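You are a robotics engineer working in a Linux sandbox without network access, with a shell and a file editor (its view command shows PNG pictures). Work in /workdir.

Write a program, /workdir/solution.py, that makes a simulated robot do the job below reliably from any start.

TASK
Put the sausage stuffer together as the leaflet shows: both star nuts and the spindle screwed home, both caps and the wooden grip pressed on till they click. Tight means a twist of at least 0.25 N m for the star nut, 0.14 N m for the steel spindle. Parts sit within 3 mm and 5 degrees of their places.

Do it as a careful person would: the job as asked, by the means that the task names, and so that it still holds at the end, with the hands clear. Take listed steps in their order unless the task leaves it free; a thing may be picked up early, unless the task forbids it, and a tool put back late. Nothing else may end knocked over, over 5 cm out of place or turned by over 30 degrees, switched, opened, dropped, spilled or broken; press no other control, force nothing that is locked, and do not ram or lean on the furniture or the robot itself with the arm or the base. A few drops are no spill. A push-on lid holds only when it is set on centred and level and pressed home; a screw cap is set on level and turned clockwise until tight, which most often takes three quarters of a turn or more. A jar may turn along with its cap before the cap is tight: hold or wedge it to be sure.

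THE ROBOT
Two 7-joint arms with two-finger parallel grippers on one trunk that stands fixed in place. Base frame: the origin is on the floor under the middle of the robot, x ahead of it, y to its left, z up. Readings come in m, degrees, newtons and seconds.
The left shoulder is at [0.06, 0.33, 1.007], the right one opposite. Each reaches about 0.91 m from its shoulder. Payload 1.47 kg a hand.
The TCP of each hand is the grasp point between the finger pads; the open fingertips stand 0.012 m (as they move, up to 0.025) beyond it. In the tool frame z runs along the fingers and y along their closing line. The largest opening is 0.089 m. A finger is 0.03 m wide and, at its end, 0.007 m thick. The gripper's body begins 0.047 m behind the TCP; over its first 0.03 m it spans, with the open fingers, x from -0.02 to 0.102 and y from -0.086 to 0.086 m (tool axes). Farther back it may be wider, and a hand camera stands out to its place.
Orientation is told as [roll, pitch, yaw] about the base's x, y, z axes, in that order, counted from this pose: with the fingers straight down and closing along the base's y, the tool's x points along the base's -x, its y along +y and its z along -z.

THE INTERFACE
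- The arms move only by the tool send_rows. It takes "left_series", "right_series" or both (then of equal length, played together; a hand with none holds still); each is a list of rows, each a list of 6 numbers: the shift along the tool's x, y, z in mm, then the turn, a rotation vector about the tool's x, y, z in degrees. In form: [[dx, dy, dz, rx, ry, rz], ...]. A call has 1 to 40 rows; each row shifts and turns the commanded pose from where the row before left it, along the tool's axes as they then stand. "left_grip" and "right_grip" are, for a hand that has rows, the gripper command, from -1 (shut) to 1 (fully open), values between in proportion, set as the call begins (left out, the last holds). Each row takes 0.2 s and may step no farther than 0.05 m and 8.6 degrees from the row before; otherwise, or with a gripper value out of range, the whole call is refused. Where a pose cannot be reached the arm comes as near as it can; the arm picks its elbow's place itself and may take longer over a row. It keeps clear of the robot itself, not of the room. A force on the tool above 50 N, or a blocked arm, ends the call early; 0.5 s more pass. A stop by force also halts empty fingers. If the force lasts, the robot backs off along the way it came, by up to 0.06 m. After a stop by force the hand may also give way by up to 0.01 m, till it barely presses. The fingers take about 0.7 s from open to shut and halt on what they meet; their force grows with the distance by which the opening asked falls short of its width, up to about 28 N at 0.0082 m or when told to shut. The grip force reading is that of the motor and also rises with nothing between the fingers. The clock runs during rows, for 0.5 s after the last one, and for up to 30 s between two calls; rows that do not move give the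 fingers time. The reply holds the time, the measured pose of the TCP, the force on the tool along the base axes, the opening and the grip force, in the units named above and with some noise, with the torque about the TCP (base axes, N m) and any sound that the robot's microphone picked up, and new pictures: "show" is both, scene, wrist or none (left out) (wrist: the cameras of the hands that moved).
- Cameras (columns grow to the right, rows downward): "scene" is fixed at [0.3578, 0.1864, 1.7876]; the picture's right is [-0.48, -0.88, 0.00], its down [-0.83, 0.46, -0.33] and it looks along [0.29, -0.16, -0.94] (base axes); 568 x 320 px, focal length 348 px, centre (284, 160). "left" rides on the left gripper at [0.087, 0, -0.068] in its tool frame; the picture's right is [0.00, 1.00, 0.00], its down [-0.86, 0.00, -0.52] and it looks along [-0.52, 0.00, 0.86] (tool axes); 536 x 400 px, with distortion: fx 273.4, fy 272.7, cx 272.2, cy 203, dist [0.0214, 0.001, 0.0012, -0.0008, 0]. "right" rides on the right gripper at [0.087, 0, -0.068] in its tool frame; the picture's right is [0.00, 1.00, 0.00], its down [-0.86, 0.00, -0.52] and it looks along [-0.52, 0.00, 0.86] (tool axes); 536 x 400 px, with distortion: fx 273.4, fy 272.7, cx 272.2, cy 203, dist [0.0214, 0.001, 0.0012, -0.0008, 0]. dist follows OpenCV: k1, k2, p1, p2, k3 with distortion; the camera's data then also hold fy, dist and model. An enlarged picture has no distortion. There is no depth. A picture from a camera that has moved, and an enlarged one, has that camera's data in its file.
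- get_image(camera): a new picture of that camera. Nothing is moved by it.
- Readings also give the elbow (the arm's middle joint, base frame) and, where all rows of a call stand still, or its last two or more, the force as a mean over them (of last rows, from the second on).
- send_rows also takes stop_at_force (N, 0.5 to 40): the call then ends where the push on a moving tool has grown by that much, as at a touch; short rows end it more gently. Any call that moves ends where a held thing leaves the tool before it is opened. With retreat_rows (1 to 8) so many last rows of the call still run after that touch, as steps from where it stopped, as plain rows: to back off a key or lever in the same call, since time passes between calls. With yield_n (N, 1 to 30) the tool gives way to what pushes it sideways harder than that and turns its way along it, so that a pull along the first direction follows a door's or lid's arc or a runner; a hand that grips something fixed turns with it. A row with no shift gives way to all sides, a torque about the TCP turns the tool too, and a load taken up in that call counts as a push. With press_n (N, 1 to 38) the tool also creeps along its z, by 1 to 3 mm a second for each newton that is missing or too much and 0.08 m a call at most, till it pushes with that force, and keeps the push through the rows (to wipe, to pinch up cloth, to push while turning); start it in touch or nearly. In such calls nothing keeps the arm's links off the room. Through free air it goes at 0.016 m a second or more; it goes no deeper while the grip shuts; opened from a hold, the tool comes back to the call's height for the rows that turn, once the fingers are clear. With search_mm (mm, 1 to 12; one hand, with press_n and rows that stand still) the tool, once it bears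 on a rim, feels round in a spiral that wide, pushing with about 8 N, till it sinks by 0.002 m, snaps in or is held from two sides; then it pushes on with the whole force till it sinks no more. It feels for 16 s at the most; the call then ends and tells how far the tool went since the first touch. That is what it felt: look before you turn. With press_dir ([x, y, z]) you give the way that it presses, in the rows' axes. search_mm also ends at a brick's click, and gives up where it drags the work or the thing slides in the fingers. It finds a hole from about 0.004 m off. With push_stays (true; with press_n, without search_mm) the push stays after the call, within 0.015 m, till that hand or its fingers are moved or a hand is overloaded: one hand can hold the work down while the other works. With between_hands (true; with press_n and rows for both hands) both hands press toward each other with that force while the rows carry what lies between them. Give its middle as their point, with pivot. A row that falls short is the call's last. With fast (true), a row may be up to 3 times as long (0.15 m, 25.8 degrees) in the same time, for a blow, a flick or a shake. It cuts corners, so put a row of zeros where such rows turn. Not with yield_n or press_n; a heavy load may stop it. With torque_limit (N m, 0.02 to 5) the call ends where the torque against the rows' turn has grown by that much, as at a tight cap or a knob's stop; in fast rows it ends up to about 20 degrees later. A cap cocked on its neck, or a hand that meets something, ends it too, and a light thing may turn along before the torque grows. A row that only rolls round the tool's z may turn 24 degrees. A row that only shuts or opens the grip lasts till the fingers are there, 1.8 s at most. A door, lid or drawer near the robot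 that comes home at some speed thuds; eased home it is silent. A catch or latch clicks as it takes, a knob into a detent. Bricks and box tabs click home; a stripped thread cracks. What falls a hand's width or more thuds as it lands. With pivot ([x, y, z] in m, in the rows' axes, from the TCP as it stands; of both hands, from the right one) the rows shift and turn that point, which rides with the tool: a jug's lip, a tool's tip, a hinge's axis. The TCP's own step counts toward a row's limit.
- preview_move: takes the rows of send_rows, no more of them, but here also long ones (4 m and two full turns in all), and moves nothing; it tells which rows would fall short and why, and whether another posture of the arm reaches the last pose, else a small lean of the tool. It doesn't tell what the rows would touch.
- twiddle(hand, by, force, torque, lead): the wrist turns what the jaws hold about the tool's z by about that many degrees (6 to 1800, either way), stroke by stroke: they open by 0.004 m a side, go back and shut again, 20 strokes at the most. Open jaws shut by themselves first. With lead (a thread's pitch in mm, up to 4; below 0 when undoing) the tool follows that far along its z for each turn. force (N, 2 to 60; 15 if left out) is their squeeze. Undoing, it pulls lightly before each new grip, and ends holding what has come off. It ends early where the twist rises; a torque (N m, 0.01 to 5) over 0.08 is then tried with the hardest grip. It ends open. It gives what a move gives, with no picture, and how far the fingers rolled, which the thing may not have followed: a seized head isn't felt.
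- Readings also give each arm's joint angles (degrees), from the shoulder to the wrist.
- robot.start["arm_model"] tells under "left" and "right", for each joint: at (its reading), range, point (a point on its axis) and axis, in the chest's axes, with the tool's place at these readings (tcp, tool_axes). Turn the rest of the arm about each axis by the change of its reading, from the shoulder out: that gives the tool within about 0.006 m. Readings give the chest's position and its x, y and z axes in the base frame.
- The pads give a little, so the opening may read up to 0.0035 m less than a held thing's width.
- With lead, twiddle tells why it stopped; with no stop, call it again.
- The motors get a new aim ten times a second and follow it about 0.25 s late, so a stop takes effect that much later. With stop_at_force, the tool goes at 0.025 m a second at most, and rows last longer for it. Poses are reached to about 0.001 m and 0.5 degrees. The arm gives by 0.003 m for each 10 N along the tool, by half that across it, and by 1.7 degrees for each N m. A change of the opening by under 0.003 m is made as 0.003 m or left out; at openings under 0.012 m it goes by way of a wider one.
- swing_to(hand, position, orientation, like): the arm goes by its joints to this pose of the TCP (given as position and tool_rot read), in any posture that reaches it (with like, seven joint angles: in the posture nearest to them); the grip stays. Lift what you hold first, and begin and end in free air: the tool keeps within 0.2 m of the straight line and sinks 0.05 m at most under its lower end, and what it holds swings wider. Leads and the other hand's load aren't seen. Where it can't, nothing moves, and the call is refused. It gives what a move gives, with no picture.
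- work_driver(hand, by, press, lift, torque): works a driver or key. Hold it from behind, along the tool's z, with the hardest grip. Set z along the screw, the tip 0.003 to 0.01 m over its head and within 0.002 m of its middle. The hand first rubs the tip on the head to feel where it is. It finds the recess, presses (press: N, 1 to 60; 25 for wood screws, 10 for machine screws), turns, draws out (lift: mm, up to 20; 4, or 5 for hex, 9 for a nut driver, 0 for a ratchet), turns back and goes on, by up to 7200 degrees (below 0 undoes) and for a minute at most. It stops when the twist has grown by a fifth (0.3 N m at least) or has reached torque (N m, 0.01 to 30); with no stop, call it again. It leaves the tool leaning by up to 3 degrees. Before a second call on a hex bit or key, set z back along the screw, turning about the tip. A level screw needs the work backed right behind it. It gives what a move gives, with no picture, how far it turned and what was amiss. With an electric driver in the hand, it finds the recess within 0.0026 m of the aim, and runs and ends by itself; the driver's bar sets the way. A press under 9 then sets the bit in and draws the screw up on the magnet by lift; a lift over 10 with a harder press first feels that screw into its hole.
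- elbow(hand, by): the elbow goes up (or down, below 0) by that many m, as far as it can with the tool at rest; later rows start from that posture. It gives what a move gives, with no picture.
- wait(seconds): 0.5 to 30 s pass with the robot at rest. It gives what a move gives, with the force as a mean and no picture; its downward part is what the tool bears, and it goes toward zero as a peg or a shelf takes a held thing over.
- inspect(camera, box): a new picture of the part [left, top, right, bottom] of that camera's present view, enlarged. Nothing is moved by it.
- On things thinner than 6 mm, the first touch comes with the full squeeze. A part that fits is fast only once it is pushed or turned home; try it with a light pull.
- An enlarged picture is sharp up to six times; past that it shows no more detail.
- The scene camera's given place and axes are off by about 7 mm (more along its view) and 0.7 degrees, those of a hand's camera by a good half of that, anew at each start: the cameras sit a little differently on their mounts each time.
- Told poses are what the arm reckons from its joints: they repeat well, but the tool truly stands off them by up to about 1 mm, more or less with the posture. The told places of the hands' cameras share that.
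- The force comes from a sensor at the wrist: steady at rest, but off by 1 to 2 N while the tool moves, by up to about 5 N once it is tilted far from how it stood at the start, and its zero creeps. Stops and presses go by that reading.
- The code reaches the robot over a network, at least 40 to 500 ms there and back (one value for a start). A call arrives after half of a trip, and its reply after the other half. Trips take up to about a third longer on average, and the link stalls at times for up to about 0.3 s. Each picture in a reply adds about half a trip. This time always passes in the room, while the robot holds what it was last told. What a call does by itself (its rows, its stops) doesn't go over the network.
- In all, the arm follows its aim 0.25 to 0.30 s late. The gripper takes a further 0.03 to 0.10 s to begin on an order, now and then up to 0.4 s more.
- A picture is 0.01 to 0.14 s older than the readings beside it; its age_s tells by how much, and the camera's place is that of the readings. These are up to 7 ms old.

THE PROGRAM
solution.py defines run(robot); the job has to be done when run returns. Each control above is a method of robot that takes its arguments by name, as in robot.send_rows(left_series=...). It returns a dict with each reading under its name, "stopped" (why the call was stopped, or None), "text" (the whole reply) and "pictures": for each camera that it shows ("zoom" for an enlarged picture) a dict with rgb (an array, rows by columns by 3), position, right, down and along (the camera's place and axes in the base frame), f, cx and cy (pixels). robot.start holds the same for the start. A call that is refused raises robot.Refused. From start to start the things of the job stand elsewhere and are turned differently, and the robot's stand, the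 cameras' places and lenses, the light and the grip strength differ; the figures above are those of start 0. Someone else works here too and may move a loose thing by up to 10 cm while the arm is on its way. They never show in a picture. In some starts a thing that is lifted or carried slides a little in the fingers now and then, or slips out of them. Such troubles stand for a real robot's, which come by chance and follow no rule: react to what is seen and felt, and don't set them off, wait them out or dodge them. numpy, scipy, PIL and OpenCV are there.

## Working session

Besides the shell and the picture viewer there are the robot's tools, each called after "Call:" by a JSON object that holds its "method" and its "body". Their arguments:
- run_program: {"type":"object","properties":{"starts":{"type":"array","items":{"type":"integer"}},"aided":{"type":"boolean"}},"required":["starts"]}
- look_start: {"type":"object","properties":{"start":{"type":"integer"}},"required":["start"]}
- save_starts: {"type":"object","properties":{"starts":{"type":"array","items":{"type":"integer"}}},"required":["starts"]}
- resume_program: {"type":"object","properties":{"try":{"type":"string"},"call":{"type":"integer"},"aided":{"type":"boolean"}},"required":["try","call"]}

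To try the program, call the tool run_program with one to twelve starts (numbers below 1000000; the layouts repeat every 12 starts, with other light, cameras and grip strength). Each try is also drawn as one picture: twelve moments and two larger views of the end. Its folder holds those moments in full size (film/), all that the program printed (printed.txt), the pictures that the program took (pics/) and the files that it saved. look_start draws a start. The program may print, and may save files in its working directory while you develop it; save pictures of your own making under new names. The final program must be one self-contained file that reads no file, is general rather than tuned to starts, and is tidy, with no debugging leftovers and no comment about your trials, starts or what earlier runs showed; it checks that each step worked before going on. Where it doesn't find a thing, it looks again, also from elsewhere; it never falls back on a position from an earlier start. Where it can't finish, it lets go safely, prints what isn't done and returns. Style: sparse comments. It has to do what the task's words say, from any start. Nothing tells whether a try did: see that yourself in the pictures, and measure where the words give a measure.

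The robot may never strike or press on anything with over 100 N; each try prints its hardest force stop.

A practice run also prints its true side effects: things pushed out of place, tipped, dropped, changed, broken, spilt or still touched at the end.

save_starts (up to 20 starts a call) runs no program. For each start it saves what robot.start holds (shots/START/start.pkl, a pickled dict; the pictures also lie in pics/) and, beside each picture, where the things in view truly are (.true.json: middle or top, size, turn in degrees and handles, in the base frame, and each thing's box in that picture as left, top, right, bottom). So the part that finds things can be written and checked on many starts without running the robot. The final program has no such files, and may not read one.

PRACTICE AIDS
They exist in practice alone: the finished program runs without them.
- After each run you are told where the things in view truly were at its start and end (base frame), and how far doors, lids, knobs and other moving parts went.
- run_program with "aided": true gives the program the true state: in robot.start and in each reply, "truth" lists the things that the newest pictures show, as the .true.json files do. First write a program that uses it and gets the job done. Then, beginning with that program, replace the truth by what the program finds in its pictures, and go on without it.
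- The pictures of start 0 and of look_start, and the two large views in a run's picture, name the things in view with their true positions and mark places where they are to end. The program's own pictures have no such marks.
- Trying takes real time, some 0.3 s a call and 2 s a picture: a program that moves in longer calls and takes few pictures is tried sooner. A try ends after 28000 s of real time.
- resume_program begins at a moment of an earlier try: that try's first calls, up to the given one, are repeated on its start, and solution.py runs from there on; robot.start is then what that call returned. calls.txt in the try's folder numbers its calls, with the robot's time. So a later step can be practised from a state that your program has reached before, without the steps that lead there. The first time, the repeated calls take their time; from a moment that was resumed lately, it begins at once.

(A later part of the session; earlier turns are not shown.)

```bash
cd /workdir && ls && wc -l src/*.py
```

```text
build.py
check.py
data
ed.py
exp
lg.sh
mont.py
o1.txt
o2.txt
pics
runs
rw.sh
sh.py
shots
solution.py
src
src_027
start0
v
  119 src/a_math.py
  166 src/b_solids.py
  173 src/c_parts.py
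  171 src/d_vision.py
  272 src/e_arm.py
  241 src/f_bench.py
  144 src/g_plan.py
  456 src/h_job.py
 1742 total
```

```bash
cd /workdir && cat src/h_job.py
```

```text
# ---------------------------------------------------------------- the job

HIGH = 1.10
ATTEMPTS = 6
POKES = [(0, 0, 0)] * 2 + [(*reach * level(140 * k)[:2], (0, 3, -3)[k % 3]) for k, reach in enumerate(np.linspace(1.2, 3, 12))]


def find_bench(views):
    """The frame of the two blue boards, x away from the robot, or None if the views show too little of them."""
    places = raised(lattice(np.arange(-20, 220), np.arange(-220, 220)) * 0.005, BOARD_TOP)
    blue = np.any([(view.likeness("blue", places) > 0.3) & view.shows(places) for view in views], 0)
    blue = np.uint8(blue & (norm(places[:, :2]) > 0.4)).reshape(-1, 440)
    for operation, radius in ((cv2.MORPH_OPEN, 1), (cv2.MORPH_CLOSE, 5), (cv2.MORPH_OPEN, 5)):
        blue = cv2.morphologyEx(blue, operation, disc(radius))
    if blue.sum() < 500:
        return None
    corners = raised(cv2.boxPoints(cv2.minAreaRect(np.float32(places[blue.ravel() > 0, :2]))), 0)
    side, middle = max(corners[1:3] - corners[:2], key=norm), corners.mean(0)
    return frame(Z, side * np.sign(np.cross(middle, side)[2]), middle) if 0.7 < norm(side) < 1.1 else None


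class Job:
    def __init__(self, robot):
        self.robot, self.parts = robot, make_parts()
        self.arms = [Arm(robot, "right"), Arm(robot, "left")]
        self.bench = Bench(np.eye(4), self.parts)
        self.active = None
        self.surveys = 0

    # ------------------------------------------------------------ moving about

    def use(self, arm):
        """Parks the other arm, or with None both."""
        if self.active not in (None, arm):
            self.travel(self.active, self.active.rest)
        self.active = arm

    def load(self, arm):
        """Points of the hand and of what it holds, in the tool's frame."""
        held = self.bench.group(arm.held, arm.hold) if arm.held else []
        return np.concatenate([hand_points(*[round(arm.width / MM)] * 2), *(apply(T, thinned(s.cloud, 500)) for s, T in held)])

    def travel(self, arm, goal):
        """Goes to a pose over all that is in the way; if the posture has to change, by way of a swing high up."""
        planner, goal = Planner(self.bench, arm.held), arm.drawn_in(goal)
        for swung in (False, True):
            if swung:
                height = HIGH + (arm.held.shape.radius if arm.held else 0)
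                arm.climb(height - arm.aim[2, 3])
                upward = arm.upward(goal, height - goal[2, 3])
                postures = arm.follow(arm.solve(goal)[1][0], upward) or arm.solve(upward[-1])[1]
                arm.swing(upward[-1], postures[-1])
            path = planner.route(arm, goal, self.load(arm), np.inf if swung else 0.7)
            if path:
                arm.glide(*path)
                if alike(arm.tool, path[-1], 6, 3):
                    return
        raise Trouble(f"the {arm.side} arm found no way")

    def rise(self, arm):
        """Lifts the hand, with what it holds, clear of all that is under it."""
        points = np.r_[self.load(arm), hand_points(0, round(arm.width / MM))]
        clear = Planner(self.bench, arm.held).clearing(apply(arm.aim, points))
        arm.climb(max(clear + (0.03 if arm.held else 0.01), 0), length=0.01)

    # ------------------------------------------------------------ looking

    def begin(self):
        """Parks the arms, finds the boards and keeps the arms that reach them."""
        for arm in self.arms:
            arm.climb(HIGH - arm.aim[2, 3])
        for arm in sorted(self.arms, key=lambda arm: -arm.tool[1, 3] * arm.shoulder[1]):
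            self.travel(arm, arm.rest)
        picture = self.robot.get_image(camera="scene")["pictures"]["scene"]
        views = [View(picture, camera_of(picture))]
        for arm, bearing in product(self.arms, (-25, 10, 45)):
            if find_bench(views) is None:
                self.use(arm)
                spot = arm.shoulder * [1, 1, 0] + 0.58 * level(bearing * np.sign(arm.shoulder[1])) + TABLE * Z
                self.travel(arm, self.vantage(arm, spot, 0))
                views.append(arm.view_of(*arm.panorama()))
        origin = find_bench(views)
        if origin is None:
            raise Trouble("the boards were not found")
        self.bench = Bench(origin, self.parts)
        distances = [norm((arm.shoulder - origin[:3, 3])[:2]) for arm in self.arms]
        self.arms = [arm for arm, distance in zip(self.arms, distances) if distance <= max(0.8, min(distances))]

    def vantage(self, arm, spot, roll, height=0.43):
        """A tool pose from which the hand's camera looks down on the spot."""
        ways = lattice(np.arange(0, 360, 20), [1, 10, 20, 30, 40], [0, 180])
        looks = level(ways[:, 0]) * np.tan(np.radians(ways[:, 1:2])) - Z
        poses = [frame(look, level(heading(self.bench.origin[:3, 0]) + roll + flip), spot - height * look) @ inv(MOUNT)
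                 for look, flip in zip(looks, ways[:, 2])]
        return poses[np.argmin(arm.solve(np.array(poses))[0] + (ways[:, 1] / 20) ** 2)]

    def panoramas(self):
        """Views of the whole bench, from other vantages each time."""
        self.surveys += 1
        sign, views = (-1) ** self.surveys, []
        width = 0.4 + 0.05 * ((self.surveys - 1) // 2 % 3)
        stations = zip([0.02, -0.04, 0.09, -0.04, 0.09, 0.0][::sign], np.linspace(-width, width, 6), [20, -20, 0, 20, 0, -20])
        for arm, share in zip(self.arms, np.array_split(list(stations), len(self.arms))):
            self.use(arm)
            shots = []
            for x, y, roll in share:
                self.travel(arm, self.vantage(arm, apply(self.bench.origin, np.array([x, y, TABLE])), roll * sign))
                arm.jaws(OPEN)
                shots.append(arm.panorama())
            arm.calibrate([picture for picture, _ in shots])
            views += [arm.view_of(*shot) for shot in shots]
            arm.gains = np.median([view.gains for view in views[-len(shots):]], 0)
        return views

    def survey(self):
        if not self.bench.boards:
            self.begin()
        for _ in range(2):
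            self.bench.update(self.panoramas())
            if all(part.place is not None for part in self.parts) and all(arm.calibrated for arm in self.arms):
                break

    def approach(self, arm, part, goal, afresh=False):
        """Comes to hover at a tool pose given in a part's frame, and measures the part from two sides on the way."""
        views, cloud = [], part.shape.cloud
        near = cloud[norm((cloud - goal[:3, 3])[:, :2]) < 0.06]
        for lift, aside, points in ((0.04, 0.09 if afresh else 0.045, cloud), (0, 0, cloud if afresh or not len(near) else near)):
            T, points = lifted(part.pose @ goal, lift), apply(part.pose, points)
            self.travel(arm, arm.backed(T @ shift(Y * np.copysign(aside, T[:3, 1] @ (arm.aim - T)[:3, 3])), points))
            views.append(arm.look(points))
            self.measure(part, views, afresh)
        if not afresh and norm((arm.aim - part.pose @ goal)[:2, 3]) > 0.015:
            self.travel(arm, part.pose @ goal)

    def examine(self, part):
        """Takes a close look at a loose part."""
        spot = apply(part.pose, part.shape.middle)
        arm = min(self.arms, key=lambda arm: norm(spot - arm.shoulder) - 0.05 * (arm is self.active))
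        self.use(arm)
        self.approach(arm, part, inv(part.pose) @ self.vantage(arm, spot, 0, 0.19 + part.shape.radius / 2), afresh=True)

    def measure(self, part, views, afresh=False):
        """Corrects the pose of a part from close views; afresh, it also tries the other ways it could lie."""
        bench, T, span = self.bench, part.pose, np.arange(-6, 6.1, 1) * MM
        others = bench.others(part, self.active.held)
        screens = others + bench.group(part, T)[1:]
        starts = [T, scan([(part.shape, T)], lattice(span, span, [0]), views, screens)[1] @ T]
        if afresh and len(views) == 1:
            return
        if afresh:
            support, T = max([bench.seek(part, views), *(bench.rated(part, T, views, others) for T in starts)], key=first)
        else:
            firmness = leeway([1, 1, 0.05], [0.05, 0.05, 3]) if part.parent else leeway([3, 3, 0.05], [0.05, 0.05, 5])
            support, T = max((refine([(part.shape, T)], views, firmness, screens) for T in starts), key=first)
        if support > (0 if afresh else SEEN):
            each = [refine([(part.shape, T)], [view], leeway([0.5] * 3, [0.05] * 3), screens, (1.2, 0.7))[0]
                    for view in views if len(view.edges([(part.shape, T)], screens)[0]) > 25]
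            if len(each) < 2 or each[1] > each[0] / 2:
                part.place = inv(part.parent.pose) @ T if part.parent else T
                return
        if len(views) > 1 or support < SEEN / 2:
            raise Trouble(f"the {part.name} is not where it was", part)

    def measure_hold(self, arm):
        """Corrects where the part sits between the fingers, also if it has slid or swung there."""
        part, T, span = arm.held, arm.tool @ arm.hold, np.arange(-30, 30.1, 1.5) * MM
        views, screens = [arm.look(apply(T, part.shape.cloud), 0.02)], self.bench.others(part)
        views[0].screens.pop()
        offsets = lattice(span, [0], span) @ arm.tool[:3, :3].T
        offsets = offsets[(offsets[:, 2] < 0.013) & (norm(offsets[:, :2]) < 0.013)]
        swung = [arm.tool @ turn(Y, swing) @ arm.hold for swing in range(-24, 25, 4)]
        _, motion, slid = max(((*scan(self.bench.group(part, S), offsets, views, screens), S) for S in swung), key=first)
        (support, T), (slid_support, slid) = (
            refine(self.bench.group(part, start), views, leeway([slack, 0.3, slack], [0.7, 3, 1.5], arm.tool), screens, sway=0.0005)
            for start, slack in ((T, 0.6), (motion @ slid, 4)))
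        if max(support, slid_support) < 1.3 * SEEN:
            raise Trouble(f"the {part.name} is not in the fingers as it was")
        arm.hold = inv(arm.tool) @ (slid if slid_support > support + 0.08 else T)

    def check(self, arm, part):
        """Makes sure by sight that a fitted part is down on its seat, and notes how it is turned there."""
        home, views = part.host.pose @ part.seat, []
        for aside in (0.04, -0.08, 0):
            points = apply(home, part.shape.cloud)
            if len(arm.sighted(arm.tool, points)[0]) < len(points) / 4:
                self.travel(arm, arm.backed(arm.aim, points))
            views.append(arm.look(points))
            support, T = self.bench.seated(part, views)
            if support > 1.3 * SEEN and T[2, 3] - home[2, 3] < 3.5 * MM and len(views) > bool(part.thread):
                return part.lodge(T, 0)
            self.travel(arm, lifted(arm.aim, 0.02) @ shift(Y * aside))
        part.parent, part.place, part.fast = None, T, part.fast and part.clicks
        raise Trouble(f"the {part.name} is not down on its seat")

    # ------------------------------------------------------------ handling

    def hover(self, part, move):
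        """Brings the hand just above a tool pose on a part."""
        arm, grasps = move.arm, move.grasps
        if arm is None:
            raise Trouble(f"no hand reaches the {part.name}")
        self.use(arm)
        arm.jaws(grasps.opening * MM)
        clear = Planner(self.bench).clearing(apply(part.pose @ move.grasp, hand_points(grasps.width, grasps.opening)))
        self.approach(arm, part, inv(part.pose) @ lifted(part.pose @ move.grasp, clear))
        arm.glide(lifted(part.pose @ move.grasp, clear))

    def straddle(self, part, move):
        self.hover(part, move)
        move.arm.glide(part.pose @ move.grasp, length=3 * MM, stop_at_force=8)
        move.arm.room = move.grasps.opening * MM

    def grip(self, part, move):
        move.arm.jaws(0)
        if not -4.5 < move.arm.width / MM - move.grasps.width < 2:
            move.arm.settle()
        if not -4.5 < move.arm.width / MM - move.grasps.width < 2:
            raise Trouble(f"the {part.name} was not gripped", part)

    def pick(self, part, move):
        arm = move.arm
        self.straddle(part, move)
        self.grip(part, move)
        arm.settle()
        arm.take(part, inv(move.grasp))
        arm.glide(lifted(arm.aim, 0.025), length=5 * MM, stop_at_force=14)
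        self.measure_hold(arm)
        if not alike(inv(arm.hold), move.grasp, 8, 15):
            raise Trouble(f"the {part.name} slid in the fingers")

    def release(self, arm):
        arm.held = None
        arm.jaws(arm.room)
        arm.room = None
        self.rise(arm)

    def set_down(self, arm, T):
        self.travel(arm, lifted(T, 0.03) @ inv(arm.hold))
        with suppress(Trouble):
            self.measure_hold(arm)
        if arm.held:
            arm.move(*(lifted(T, height * MM) @ inv(arm.hold) for height in (25, -8)), length=1.5 * MM, stop_at_force=3)
            arm.held.place = T
        self.release(arm)

    def let_go(self):
        """After a mishap: puts back what is in the hand and lifts the hand clear."""
        arm = self.active
        if arm and arm.held:
            self.rise(arm)
            self.set_down(arm, arm.held.place)
        elif arm and arm.room:
            self.release(arm)
        elif arm:
            self.rise(arm)

    def carry(self, part, relay):
        self.pick(part, relay.move)
        self.set_down(relay.move.arm, relay.stop)
        self.examine(part)

    def make_steady(self, part):
        """Moves a part that is to be pressed on to a level place, unless it stands on its whole foot."""
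        self.examine(part)
        if not self.bench.steady(part):
            self.carry(part, Planner(self.bench, part).relay(self.arms, part, lambda source: 0.0))

    def plan(self, part):
        """Chooses a free seat for a part and the move there. The part may first be set down to change grip."""
        taken = [other.place[:3, 3] for other in self.parts if other.name == part.name and other.parent]
        seats = np.array([seat for seat in part.seats if all(norm(seat[:3, 3] - spot) > 0.02 for spot in taken)])
        extra = part.bias * (np.arange(len(seats)) > 0)
        planner = Planner(self.bench, part)

        def onward(source):
            return planner.choose(self.arms, part, source, part.host.pose @ seats, part.entry, extra, part.first_turn)

        move = onward(part.pose)
        if move.cost > 7:
            relay = planner.relay(self.arms, part, lambda source: onward(source).cost)
            if relay.cost + 2 < move.cost:
                self.carry(part, relay)
                move = onward(part.pose)
        part.seat = seats[move.index or 0]
        return move

    # ------------------------------------------------------------ fitting

    def offer(self, move, part):
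        """Brings the held part just above the mouth of its seat, as the hand's camera sees both."""
        arm, host = move.arm, part.host
        self.approach(arm, host, lifted(part.seat, part.entry + 0.015) @ inv(arm.hold))
        self.measure_hold(arm)
        goal, hand = host.pose @ part.seat @ inv(arm.hold), hand_points(move.grasps.width, move.grasps.opening)
        if not alike(inv(arm.hold), move.grasp, 4, 7) and np.isinf(Planner(self.bench, part).cost(arm, goal, hand)):
            raise Trouble(f"the {part.name} has slid too far in the fingers")
        arm.glide(lifted(goal, part.entry + 5 * MM))

    def lower(self, arm, T, short):
        """Sinks the held part toward a pose, poking about till it is at most `short` above it."""
        for count, (x, y, spin) in enumerate(POKES):
            if count in (2, 8):
                self.measure_hold(arm)
            goal = shift(mm(x, y, 0)) @ turn(Z, spin, T[:3, 3]) @ T @ inv(arm.hold)
            if x or y:
                arm.glide(at_height(goal, arm.tool[2, 3] + 3 * MM))
            arm.move(lifted(goal, short - 6 * MM), length=2 * MM, stop_at_force=4, yield_n=2)
            if arm.tool[2, 3] - goal[2, 3] < short:
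                return
        raise Trouble(f"the {arm.held.name} did not go in")

    def press(self, arm, tare, depth):
        """Pushes straight down, harder and harder and giving way to the sides, till a click is heard."""
        start, deepest = arm.aim, arm.tool[2, 3] - depth
        for _ in range(25):
            push = arm.force - tare
            if arm.clicked or push[2] > 28 or arm.tool[2, 3] < deepest:
                break
            arm.run([shift(mm(*0.4 * push[:2], -2)) @ arm.aim])
        arm.glide(at_height(start, arm.tool[2, 3]), length=5 * MM)
        return arm.clicked

    def holds_fast(self, arm):
        """Tries the gripped part with a light pull."""
        start, was = arm.aim, arm.tool[2, 3]
        arm.glide(at_height(start, was + 3.5 * MM))
        fast = arm.tool[2, 3] - was < 1.5 * MM
        arm.glide(at_height(start, was))
        return fast

    def start_thread(self, arm, part, T):
        """Gives the held part its first turn, so that it stays on its thread."""
        for _ in range(3):
            start = lifted(arm.aim, -1.5 * MM)
            arm.run([turn(Z, -spin, T[:3, 3]) @ start for spin in range(0, part.first_turn + 1, 6)], torque_limit=0.3)
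            if self.holds_fast(arm):
                return
            arm.glide(*(turn(Z, -spin, T[:3, 3]) @ lifted(start, 6 * MM) for spin in range(part.first_turn, -1, -6)))
            self.lower(arm, T, part.thread.length + MM)
        raise Trouble(f"the thread of the {part.name} did not take")

    def insert(self, arm, part):
        T, tare = part.host.pose @ part.seat, arm.force
        arm.clicked = False
        self.lower(arm, T, part.proud + 2.5 * MM)
        if part.first_turn:
            self.start_thread(arm, part, T)
        part.fast = part.clicks and self.press(arm, tare, 8 * MM)
        part.lodge(T @ turn(Z, -part.first_turn), 0 if part.fast else part.proud)
        self.release(arm)

    def push_home(self, part):
        """Presses on the top of a part with the shut fingertips."""
        move = Planner(self.bench, part).touch(self.arms, part)
        self.hover(part, move)
        arm, tare = move.arm, move.arm.force
        arm.clicked = False
        arm.move(lifted(part.pose @ move.grasp, -2 * MM), length=2 * MM, stop_at_force=4)
        part.fast = self.press(arm, tare, 8 * MM)
        self.rise(arm)
        if not part.fast:
            part.parent, part.place = None, part.pose
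            raise Trouble(f"the {part.name} did not click")

    def tighten(self, arm, path, axis, torque):
        """Turns on step by step till the twist, read at rest, reaches the torque twice."""
        reached = 0
        for T in path:
            arm.glide(T)
            reached += arm.twist(axis) > torque
            if reached == 2:
                break
        return reached == 2

    def screw(self, part):
        """Turns a part that sits on its thread clockwise, stroke by stroke, till it is down and tight."""
        _, pitch, torque = part.thread
        short = part.place[2, 3] - part.seats[0][2, 3]
        planner = Planner(self.bench, part)
        moves = {stroke: planner.choose(self.arms, part, part.pose, lifted(part.pose, -short)[None], short, stroke=stroke)
                 for stroke in (30, 60, 120, 180, 240)}
        stroke, move = min(moves.items(), key=lambda item: item[1].cost + 240 / item[0])
        self.straddle(part, move)
        arm, axis = move.arm, part.pose[:3, 3]
        start, stops = lifted(arm.aim, -short), 0
        while stroke > 30 and not arm.follow(arm.q, [turn(Z, -spin, axis) @ arm.aim for spin in range(0, stroke + 1, 5)]):
            stroke -= 15
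        for _ in range(int((1.3 * short + 2 * MM) / pitch * 360 / stroke) + 6):
            tare, free = arm.twist(axis), arm.force
            self.grip(part, move)
            push = arm.force - free
            spins = np.linspace(0, stroke, stroke // (4 if stops or short < 1.5 * MM else 8) + 2)
            drops = np.minimum(pitch * spins / 360, short) + MM
            path = [turn(Z, -spin, axis) @ lifted(start, short - drop) for spin, drop in zip(spins, drops)]
            if stops % 2:
                part.fast = self.tighten(arm, path[1:12], axis, tare + torque * max(1.6 - 0.1 * stops, 1.1))
                stops += 1
            elif arm.run(path, torque_limit=torque + 0.03):
                stops += 1
            else:
                drift = (push + arm.force - free) * mm(0.1, 0.1, 0)
                axis, start, stops = axis + drift, shift(drift) @ start, 0
            spin = (heading(start[:3, 1]) - heading(arm.tool[:3, 1]) + 20) % 360 - 20
            short = 0.0 if part.fast else max(short - pitch * spin / 360, 0)
            part.place = at_height(part.place, part.seats[0][2, 3] + short) @ turn(Z, -spin)
            if part.fast:
                return self.release(arm)
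            arm.jaws(arm.room)
            back = np.linspace(spin, 0, int(abs(spin) / 16) + 2)
            arm.glide(*(turn(Z, -spin, axis) @ lifted(start, short) for spin in back), degrees=20, fast=True)
        raise Trouble(f"the {part.name} did not come tight")

    def fit(self, part):
        for needed in (part, part.host.root):
            if needed.place is None:
                raise Trouble(f"the {needed.name} was not found")
        if not part.parent:
            if part.host.grasps and not part.host.parent:
                self.make_steady(part.host)
            self.examine(part)
            if part.fell_home:
                part.lodge(part.pose, part.proud)
        if not part.parent:
            move = self.plan(part)
            self.pick(part, move)
            self.offer(move, part)
            self.insert(move.arm, part)
        if part.thread and not part.fast:
            self.screw(part)
        if part.clicks and not part.fast:
            self.push_home(part)
        self.check(self.active, part)

    def assemble(self):
        """Fits the parts in order, looking over the bench anew after each mishap. Gives those that are left."""
        left, mishaps = self.parts[1:], 0
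        while left and mishaps < ATTEMPTS:
            try:
                if mishaps or not self.surveys:
                    self.let_go()
                    self.survey()
                self.fit(left[0])
                left, mishaps = left[1:], 0
            except (Trouble, self.robot.Refused) as trouble:
                print(f"Looking again: {trouble}")
                mishaps += 1
                self.bench.doubt(getattr(trouble, "part", None))
        for step in (self.let_go, lambda: self.use(None)):
            with suppress(Trouble, self.robot.Refused):
                step()
        return left


def run(robot):
    left = Job(robot).assemble()
    print("Not fitted: " + ", ".join(part.name for part in left) if left else "The stuffer is put together.")
```

```bash
cd /workdir && cat src/a_math.py src/b_solids.py src/c_parts.py
```

```text
"""Assembles the sausage stuffer: finds each part with the hand cameras, plans a grip for it and fits it."""
from collections import namedtuple
from contextlib import suppress
from functools import lru_cache
from itertools import islice, product

import cv2
import numpy as np
from scipy.spatial.transform import Rotation

MM = 0.001
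X, Y, Z = np.eye(3)


class Trouble(Exception):
    """A step did not work out; the part, if given, is not where it was thought to be."""

    def __init__(self, text, part=None):
        super().__init__(text)
        self.part = part


def first(items):
    return items[0]


# ---------------------------------------------------------------- poses

def dot(a, b):
    return np.einsum("...i,...i->...", a, b)


def norm(v):
    return np.sqrt(dot(v, v))


def unit(v):
    v = np.asarray(v, float)
    return v / (norm(v)[..., None] + 1e-12)


def pose(rotation=None, position=(0, 0, 0)):
    T = np.eye(4)
    if rotation is not None:
        T[:3, :3] = rotation
    T[:3, 3] = position
    return T


def shift(v):
    return pose(None, v)


def lifted(T, height):
    return shift(Z * height) @ T


def at_height(T, height):
    return lifted(T, height - T[2, 3])


def mm(x, y, z):
    return np.array([x, y, z]) * MM


def turn(axis, degrees, about=(0, 0, 0)):
    R = Rotation.from_rotvec(unit(axis) * np.radians(degrees)).as_matrix()
    return pose(R, about - R @ about)


def inv(T):
    return np.linalg.inv(T)


def apply(T, points):
    return points @ T[..., :3, :3].swapaxes(-1, -2) + (T[:3, 3] if T.ndim == 2 else T[:, None, :3, 3])


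def rotvec(R):
    return Rotation.from_matrix(R[..., :3, :3]).as_rotvec()


def nudged(T, step, about):
    R = Rotation.from_rotvec(step[3:]).as_matrix()
    return pose(R, about - R @ about + step[:3]) @ T


def angle(a, b):
    return np.degrees(np.arccos(np.clip(np.sum(unit(a) * unit(b), -1), -1, 1)))


def heading(v):
    return np.degrees(np.arctan2(v[..., 1], v[..., 0]))


def level(degrees):
    a = np.radians(degrees)
    return np.stack([np.cos(a), np.sin(a), 0 * a], -1)


def frame(z, y, position=(0, 0, 0)):
    z = unit(z)
    x = unit(np.cross(y, z))
    return pose(np.c_[x, np.cross(z, x), z], position)


def between(A, B, share):
    R = Rotation.from_rotvec(rotvec(inv(A) @ B) * share).as_matrix()
    return pose(A[:3, :3] @ R, A[:3, 3] + (B[:3, 3] - A[:3, 3]) * share)


def gap(A, B):
    return norm(A[:3, 3] - B[:3, 3]), np.degrees(norm(rotvec(inv(A) @ B)))


def alike(A, B, millimetres, degrees):
    return np.less(gap(A, B), (millimetres * MM, degrees)).all()


# ---------------------------------------------------------------- solids

def spread(count):
    count = max(int(np.ceil(count)), 1)
    return (np.arange(count) + 0.5) / count


def lattice(*ranges):
    return np.stack(np.meshgrid(*ranges, indexing="ij"), -1).reshape(-1, len(ranges))


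def rows_of(*columns):
    return np.concatenate([c.reshape(-1, 3) for c in np.broadcast_arrays(*columns)], 1)


class Solid:
    """An outline in mm, counter-clockwise. Edge rows hold a point, its tangent and both faces' normals."""

    def __init__(self, outline, colour, at=(0, 0, 0), hole=()):
        self.colour, self.at = colour, mm(*at)
        loops = [np.array(loop) * MM for loop in (outline, hole) if len(loop)]
        last, self.a, self.b = (np.concatenate([np.roll(loop, k, 0) for loop in loops]) for k in (1, 0, -1))
        self.along = unit(self.b - self.a)
        self.before, self.out = (v[:, ::-1] * [1, -1] for v in (unit(self.a - last), self.along))
        self.corner = angle(self.before, self.out) > 39


class Lathe(Solid):
    def sweep(self, degrees, rz):
        return level(degrees)[:, None] * rz[..., :1] + Z * rz[..., 1:]

    def sample(self, step):
        creases, contours, skin = [], [], []
        sides = spread(72) * 360
        for i, (a, b, out) in enumerate(zip(self.a, self.b, self.out)):
            line = a + (b - a) * spread(norm(b - a) / step)[:, None]
            if a[0] > 0:
                ring = spread(max(2 * np.pi * a[0] / step, 16)) * 360
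                (creases if self.corner[i] else contours).append(rows_of(
                    self.sweep(ring, a), level(ring + 90)[:, None],
                    self.sweep(ring, self.before[i]), self.sweep(ring, out)))
            if out[0] > 0.2:
                contours.append(rows_of(self.sweep(sides, line), self.sweep(sides, self.along[i]),
                                        self.sweep(sides - 2.5, out), self.sweep(sides + 2.5, out)))
            for point in line[line[:, 0] > 0]:
                ring = spread(2 * np.pi * point[0] / step) * 360
                skin.append(rows_of(self.sweep(ring, point), self.sweep(ring, out)))
        return creases, contours, skin

    def blocks(self, start, way):
        (r0, z0), (r1, z1) = self.a.T, self.b.T
        flat = z0 == z1
        z, dz = start[:, 2:], way[:, 2:] + 1e-12
        pp, pd, dd = (np.sum(u[:, :2] * v[:, :2], 1)[:, None] for u, v in ((start, start), (start, way), (way, way)))
        t = (z0[flat] - z) / dz
        rr = pp + 2 * t * pd + t * t * dd
        hit = ((t > 0) & (t < 1) & ((rr - r0[flat] ** 2) * (rr - r1[flat] ** 2) < 0)).any(1)
        r0, z0, r1, z1 = r0[~flat], z0[~flat], r1[~flat], z1[~flat]
        slope = (r1 - r0) / (z1 - z0)
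        r, dr = r0 + slope * (z - z0), slope * dz
        a, b = dd - dr * dr + 1e-15, pd - r * dr
        root = b * b - a * (pp - r * r)
        for sign in (-1, 1):
            t = (sign * np.sqrt(np.abs(root)) - b) / a
            hit |= ((root > 0) & (t > 0) & (t < 1) & ((z + t * dz - z0) * (z + t * dz - z1) < 0)).any(1)
        return hit


class Prism(Solid):
    def __init__(self, outline, low, high, colour, **where):
        super().__init__(outline, colour, **where)
        self.low, self.high = low * MM, high * MM

    def covers(self, points):
        (x0, y0), (x1, y1), x, y = self.a.T, self.b.T, points[:, :1], points[:, 1:2]
        return (((y0 > y) != (y1 > y)) & (x < x0 + (y - y0) * (x1 - x0) / (y1 - y0 + 1e-15))).sum(1) % 2 == 1

    def sample(self, step):
        creases, contours, skin = [], [], []
        ups = Z * (self.low + (self.high - self.low) * spread((self.high - self.low) / step))[:, None]
        sides = (np.c_[v, np.zeros(len(v))] for v in (self.a, self.b, self.along, self.out, self.before))
        for corner, a, b, along, out, before in zip(self.corner, *sides):
            line = a + (b - a) * spread(norm(b - a) / step)[:, None]
            creases += [rows_of(line + Z * self.low, along, out, -Z), rows_of(line + Z * self.high, along, out, Z)]
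            (creases if corner else contours).append(rows_of(a + ups, Z, before, out))
            skin.append(rows_of(line[:, None] + ups, out))
        spans = (lo + (hi - lo) * spread((hi - lo) / step) for lo, hi in zip(self.a.min(0), self.a.max(0)))
        face = np.stack(np.meshgrid(*spans, [0.0]), -1).reshape(-1, 3)
        face = face[self.covers(face)]
        return creases, contours, skin + [rows_of(face + Z * self.low, -Z), rows_of(face + Z * self.high, Z)]

    def blocks(self, start, way):
        side = self.b - self.a
        dx, dy = self.a[:, 0] - start[:, :1], self.a[:, 1] - start[:, 1:2]
        cross = way[:, :1] * side[:, 1] - way[:, 1:2] * side[:, 0] + 1e-15
        t = (dx * side[:, 1] - dy * side[:, 0]) / cross
        s = (dx * way[:, 1:2] - dy * way[:, :1]) / cross
        z = start[:, 2:] + t * way[:, 2:]
        hit = ((t > 0) & (t < 1) & (s >= 0) & (s <= 1) & (z > self.low) & (z < self.high)).any(1)
        for height in (self.low, self.high):
            t = (height - start[:, 2]) / (way[:, 2] + 1e-12)
            hit |= (t > 0) & (t < 1) & self.covers(start + way * t[:, None])
        return hit


def block(x, y, z, colour):
    (x0, x1), (y0, y1) = sorted(x), sorted(y)
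    return Prism([(x0, y0), (x1, y0), (x1, y1), (x0, y1)], *z, colour)


def pin(x, y, radius, low, high, tip, taper, colour="steel"):
    return Lathe([(0, low), (radius, low), (radius, high - taper), (tip, high), (0, high)], colour, at=(x, y, 0))


class Shape:
    def __init__(self, solids, step=1.5):
        self.solids, self.step = solids, step * MM
        edges, sharp, skin, colours = [], [], [], []
        for solid in solids:
            creases, contours, faces = solid.sample(self.step)
            for rows, store in ((creases + contours, edges), (faces, skin)):
                rows = np.concatenate(rows)
                rows[:, :3] += solid.at
                store.append(rows.reshape(len(rows), -1, 3))
            sharp.append(np.arange(len(edges[-1])) < sum(map(len, creases)))
            colours += [solid.colour] * len(skin[-1])
        self.edges, self.sharp, self.skin = map(np.concatenate, (edges, sharp, skin))
        self.colours = np.array(colours)
        self.dense = points = np.r_[self.edges[self.sharp, 0], self.skin[:, 0]]
        self.cloud = points[np.unique(np.floor(points / (3 * MM)), axis=0, return_index=True)[1]]
        self.middle = (points.min(0) + points.max(0)) / 2
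        self.radius = norm(points - self.middle).max()
        cones = dot(self.skin[:, 0] - self.middle, self.skin[:, 1])
        self.centroid = self.middle + 0.75 * cones @ (self.skin[:, 0] - self.middle) / cones.sum()

    def hides(self, points, eye):
        hidden = np.zeros(len(points), bool)
        way = eye - points
        near = norm(np.cross(self.middle - points, unit(way))) < self.radius
        if near.any():
            for solid in self.solids:
                hidden[near] |= solid.blocks(points[near] - solid.at, way[near])
        return hidden

    def outline(self, eye):
        way = eye - self.edges[:, 0]
        one, other = (dot(way, self.edges[:, k]) > 0 for k in (2, 3))
        return np.flatnonzero((one != other) | (self.sharp & one))


class Wire:
    """Straight edges alone, for fitting to a silhouette."""

    def __init__(self, lines):
        ends = np.array(lines) * MM
        self.edges = np.concatenate([rows_of(a + (b - a) * spread(20)[:, None], unit(b - a), Z, Z)
                                     for a, b in ends]).reshape(-1, 4, 3)
        self.middle = ends.mean((0, 1))

    def hides(self, points, eye):
        return np.zeros(len(points), bool)

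    def outline(self, eye):
        return np.arange(len(self.edges))


# ---------------------------------------------------------------- the parts, in mm from the middle of their feet

BASE = Shape([block((-109.8, 109.8), (-67.8, 67.8), (4, 15.7), "green"), block((-90, 90), (-50, 50), (0, 4), "green"),
              Lathe([(44, 16), (49, 16), (49, 23), (45.2, 23), (44, 21)], "green"),
              *[pin(x, 0, 3.9, 16, 169, 2.9, 3) for x in (-80, 80)],
              *[pin(x, -52.5, 3, 16, 40, 2, 2) for x in (-26, 26)]])
CANISTER = Shape([Lathe([(0, 0), (42.6, 0), (42.6, 100), (41.5, 100), (40, 97), (40, 3), (0, 3)], "steel"),
                  Lathe([(0, 50), (39.9, 50), (39.9, 59), (0, 59)], "pink"),
                  block((-21, 21), (-49.7, -41.5), (8, 48), "steel"), block((-21, 21), (-56.7, -49.7), (8, 11), "steel"),
                  *[block((s * 19, s * 21), (-54.5, -49.7), (11, 48), "steel") for s in (-1, 1)],
                  *[block((s * 12.5, s * 21), (-56.7, -54.5), (11, 48), "steel") for s in (-1, 1)],
                  *[block((-5, 5), (42, 60.5), z, "steel") for z in ((40.5, 46.3), (90.6, 95.8))],
                  block((-7.7, 7.7), (60.5, 78), (39, 99.7), "black")])
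NOZZLE = Shape([Prism([(16.7, -14), (16.7, 14), (14, 16.7), (-14, 16.7), (-16.7, 14), (-16.7, -14), (-14, -16.7),
                       (14, -16.7)], 0, 3, "white"), Lathe([(0, 3), (11, 3), (8, 87), (0, 87)], "white")], 1.0)
PISTON = Shape([Lathe([(0, 0), (38, 0), (39.25, 2), (39.25, 12), (0, 12)], "steel"),
                Lathe([(0, 12), (39.2, 12), (38, 14), (14, 14), (14, 36), (9.4, 36), (7.4, 34), (7.4, 18), (0, 18)], "white"),
                pin(27, 0, 2.5, 14, 23, 1.5, 2)], 1.2)
VENT_CAP = Shape([pin(0, 0, 7, 0, 26, 5.5, 2, "yellow")], 0.7)
TUBE = Shape([Lathe([(4.5, 1.5), (5.75, 0), (9, 0), (9, 130), (5.75, 130), (4.5, 128.5)], "steel")], 1.0)
CROSSBAR = Shape([block((-97, 97), (-15, 15), (0, 13.8), "green"),
                  Lathe([(6.5, 14), (13, 14), (13, 32), (8, 32), (6.5, 30.5)], "yellow"),
                  *[Lathe([(0, 13.8), (4.45, 13.8), (4.45, 13.9), (0, 13.9)], "steel", at=(x, 0, 0)) for x in (-80, 80)]], 1.2)
NUT = Shape([Prism([level(a)[:2] * (17.8 + 2.2 * level(6 * a)[0]) for a in np.arange(48) * 7.5], 7, 20, "black"),
             Lathe([(0, 0), (9, 0), (9, 7), (0, 7)], "black"),
             Lathe([(0, 20), (4.36, 20), (4.36, 20.1), (0, 20.1)], "black")], 1.0)
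SPINDLE = Shape([Lathe([(0, 0), (4.4, 0), (5.8, 2), (5.8, 74.8), (15.55, 74.8), (15.55, 87.8), (0, 87.8)], "steel"),
                 block((-5, 5), (-5, 5), (87.8, 98.5), "steel"), block((-3.5, 3.5), (-3.5, 3.5), (100.2, 100.3), "steel"),
                 pin(0, 0, 3.1, 100.3, 110, 2, 2)], 0.8)
WHEEL = Shape([Lathe([(34, 2.5), (36, 0.5), (43, 0.5), (45, 2.5), (45, 10), (43, 12), (36, 12), (34, 10)], "black"),
               *[block(*sides[::order], z, "black") for s in (-1, 1) for order in (1, -1)
                 for *sides, z in (((s * 13.4, s * 34), (-3.85, 3.85), (2.3, 9.8)),)],
               Prism([(-13.4, -13.4), (13.4, -13.4), (13.4, 13.4), (-13.4, 13.4)], 0, 12, "black",
                     hole=[(-5.5, -5.5), (-5.5, 5.5), (5.5, 5.5), (5.5, -5.5)]),
               pin(39.4, 0, 3, 12, 26, 2, 2)], 1.0)
GRIP = Shape([Lathe([(0, 0), (8.45, 0), (8.4, 15.7), (10.45, 28), (9.5, 36), (5, 40), (0, 40)], "wood")], 0.8)
RED_CAP = Shape([Lathe([(0, 0), (11, 0), (11, 15), (6, 17.2), (0, 18)], "red")], 0.7)
BOARD = Shape([block((-154.5, 154.5), (-114.5, 114.5), (0, 8), "blue")], 4.0)
PEGS = Shape([Lathe([(6.55, 8), (10.6, 8), (10.6, 38), (6.55, 38)], "blue", at=(115, 50, 0)),
              *[pin(x, -80, 2.5, 8, 17, 2, 1, "blue") for x in (65, 125)]])
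CRADLE = Shape([block((-115, -95), (35, 42), (8, 16), "blue")])
FINGER_EDGES = Wire([np.multiply(line, [1, s, 1]) for s in (-1, 1) for line in (
    [(16.64, 51.0, -4.06), (16.68, 51.0, 7.94)], [(16.68, 50.2, 9.34), (16.68, 46.8, 9.34)],
    [(11.04, 44.4, 10.86), (-10.96, 44.4, 10.94)], [(-13.97, 44.3, 8.05), (-14.07, 44.3, -20.95)])])


def advance(width):
    """How far, in mm, the fingers have moved forward from fully open."""
    return np.sqrt(55 ** 2 - (width / 2 - 8.99) ** 2) - 42.04


@lru_cache(None)
def finger_shape(width):
    a, h = advance(width), width / 2
    boxes = [(13.88, h - 0.04, h + 1.17, a - 25, a + 10.91), (16.65, h + 1.17, h + 6.85, a - 26, a + 9.62),
             (8.66, h + 6.85, h + 13.8, a - 36, a + 1)]
    return Shape([block((-x, x), (s * y0, s * y1), z, "black") for x, y0, y1, *z in boxes for s in (-1, 1)])


def hand_boxes(narrow, wide):
    """The boxes (box, axis, low and high) that the hand takes up at all openings between two widths in mm."""
    back, ahead = sorted((advance(narrow), advance(wide)))
    near, far = narrow / 2, wide / 2
    side = np.array([[(-16.7, 16.7), (near, far + 7), (back - 26, ahead + 10.5)],
                     [(-9, 9), (near + 7, far + 14), (back - 36, ahead + 1)],
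                     [(-21, 21), (near + 1, far + 23), (back - 45, ahead - 26)],
                     [(-22, 22), (0, max(far + 44, 66)), (-90, ahead - 46)]])
    body = [[(-27, 27), (-55, 55), (-80, -44)], [(-41, 41), (-56, 56), (-180, -77)], [(-61, 0), (-22, 22), (-128, -75)],
            [(73, 115), (-17, 17), (-101, -59)], [(30, 93), (-9, 9), (-138, -77)], [(-50, 50), (-50, 50), (-270, -150)]]
    return np.concatenate([side, side[..., ::-1] * [[-1], [-1], [0]] + side * [[0], [0], [1]], body]) * MM


@lru_cache(None)
def hand_points(narrow, wide):
    points = []
    for box in hand_boxes(narrow, wide):
        step = 4 * MM + max(-box[2, 1], 0) / 8
        grid = lattice(*(np.linspace(low, high, int((high - low) / step) + 2) for low, high in box))
        points.append(grid[(grid[:, :2] == box[:2, 0]).any(1) | (grid == box[:, 1]).any(1)])
    return np.concatenate(points)


class Grasps:
    """Tool poses, in a part's frame, that pinch it at a point (mm): by closing line, lean, depth and side offset."""

    def __init__(self, point, width, depths, closings=range(0, 360, 15), leans=range(0, 121, 15), offsets=(0, 7),
                 room=5, cost=0.0):
        self.width, self.opening = width, min(width + 2 * room, 88.8)
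        self.round = len(closings) >= 24
        leans, offsets = (np.unique([values, np.negative(values)]) for values in (leans, offsets))
        ways = lattice(leans, depths, offsets)
        tools = [turn(Y, lean) @ shift(mm(offset, 0, depth - 11 - advance(width))) for lean, depth, offset in ways]
        self.poses = np.concatenate([frame(-Z, level(closing), mm(*point)) @ tools for closing in closings])
        self.costs = np.tile(cost + (ways[:, 2] / 11) ** 2 + np.abs(ways[:, 1] / depths[0] - 1), len(closings))


Thread = namedtuple("Thread", "length pitch torque")


class Part:
    """A part: how it looks and can lie (tilts in degrees), where it is gripped, and its seats on its host.

    It enters its seat from `entry` mm above and may stand proud there till it is pressed or screwed home."""

    def __init__(self, name, shape, colour, folds, tilts=(0,), grasps=(), host=None, seats=(), entry=0, key=None,
                 clicks=False, thread=None, first_turn=0, bias=0.0, propped=()):
        self.name, self.shape, self.colour, self.folds = name, shape, colour, folds
        self.grasps, self.host, self.seats, self.entry = grasps, host, np.array(seats), entry * MM
        self.key = key and (Shape(shape.solids[-key[0]:], 0.7), key[1])
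        self.clicks, self.thread, self.first_turn, self.bias = clicks, thread, first_turn, bias
        self.rests, self.tilts = tilts, tilts + propped
        self.proud = thread.length if thread else 3 * MM * clicks
        self.parent = self.place = self.seat = None
        self.fast = False

    @property
    def pose(self):
        return self.parent.pose @ self.place if self.parent else self.place

    @property
    def root(self):
        return self.parent.root if self.parent else self

    @property
    def fell_home(self):
        """Whether a part that was lost on the way has come to sit on its seat."""
        if self.seat is None:
            return False
        lean, offset = (self.pose - self.host.pose @ self.seat)[:3, 2:].T
        return norm(lean) < 0.07 and norm(offset[:2]) < 3 * MM and offset[2] < self.proud + 3 * MM

    def lodge(self, T, height):
        """Notes that the part sits on its seat, turned as at this pose and so much short of home."""
        self.parent, self.place = self.host, at_height(inv(self.host.pose) @ T, self.seat[2, 3] + height)


def spun(count, *points, axes=np.eye(4)):
    return [shift(mm(*point)) @ axes @ turn(Z, 360 * k / count) for point in points for k in range(count)]


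def make_parts():
    """The parts in the leaflet's order."""
    base = Part("base", BASE, "green", 1, key=(2, 2))
    across = [side * a + half for a in (25, 40, 55) for side in (-1, 1) for half in (0, 180)]
    canister = Part("canister", CANISTER, "pink", 1, (0,), [Grasps((0, 0, 85), 85.2, (18, 13), across, range(0, 46, 5), (0,))],
                    base, spun(1, (0, 0, 16)), 18)
    nozzle = Part("nozzle", NOZZLE, "white", 4, (95.7, 0),
                  [Grasps((0, 0, z), 22.2 - z / 14, (9, 6), leans=range(30, 151, 15), cost=z / 30 - 1) for z in (30, 42)]
                  + [Grasps((0, 0, 1.5), 33.4, (9, 5), range(0, 360, 90), range(90, 151, 15), (0, 5), 6, cost=1.5)],
                  canister, spun(4, (0, -50.6, 28), axes=turn(X, 90)), 38, propped=(90,))
    piston = Part("piston", PISTON, "white", 1, (0,), [Grasps((0, 0, 28), 28, (10, 7), leans=range(0, 51, 10))],
                  canister, spun(24, (0, 0, 70)), 30, key=(1, 90), bias=3.0)
    vent_cap = Part("vent cap", VENT_CAP, "yellow", 0, (0, 90), [Grasps((0, 0, 16), 14, (10, 6), offsets=(0, 5, 8))],
                    piston, spun(24, (27, 0, 14)), 9, clicks=True)
    tubes = [Part("tube", TUBE, "steel", 0, (0, 90), [Grasps((0, 0, 108), 18, (15, 7), offsets=(0,))],
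                  base, spun(24, (-80, 0, 16), (80, 0, 16)), 153) for _ in range(2)]
    crossbar = Part("crossbar", CROSSBAR, "green", 2, (0,),
                    [Grasps((0, 0, 8), 30, (6,), (90, 270), range(0, 41, 10)),
                     Grasps((0, 0, 25), 26, (9, 6, 4), leans=range(0, 51, 10), cost=0.5)], base, spun(2, (0, 0, 146)), 23)
    nuts = [Part("star nut", NUT, "black", 6, (0,), [Grasps((0, 0, 14), 40, (10, 7), leans=range(0, 51, 10), room=4)],
                 base, spun(24, (-80, 0, 160), (80, 0, 160)), 9, thread=Thread(7 * MM, 1.2 * MM, 0.25), first_turn=60)
            for _ in range(2)]
    spindle = Part("spindle", SPINDLE, "steel", 4, (82.1,), [Grasps((0, 0, 81.3), 32, (10, 6), room=8)],
                   crossbar, spun(24, (0, 0, -42.8)), 75, thread=Thread(10 * MM, 1.75 * MM, 0.14), propped=(0,))
    wheel = Part("handwheel", WHEEL, "black", 1, (0,), [Grasps((39.4, 0, 20), 6, (6, 4), leans=range(0, 41, 10))],
                 spindle, spun(4, (0, 0, 87.8)), 22.2, key=(1, 4))
    grip = Part("wooden grip", GRIP, "wood", 0, (0, 86), [Grasps((0, 0, 27), 20.9, (14, 8))],
                wheel, spun(24, (39.4, 0, 12)), 14, clicks=True)
    red_cap = Part("red cap", RED_CAP, "red", 0, (0, 90), [Grasps((0, 0, 9), 22, (7, 5), leans=range(0, 101, 10), offsets=(0, 6, 10))],
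                   spindle, spun(24, (0, 0, 100.3)), 10, clicks=True)
    return [base, canister, nozzle, vent_cap, piston, *tubes, crossbar, *nuts, spindle, wheel, red_cap, grip]
```

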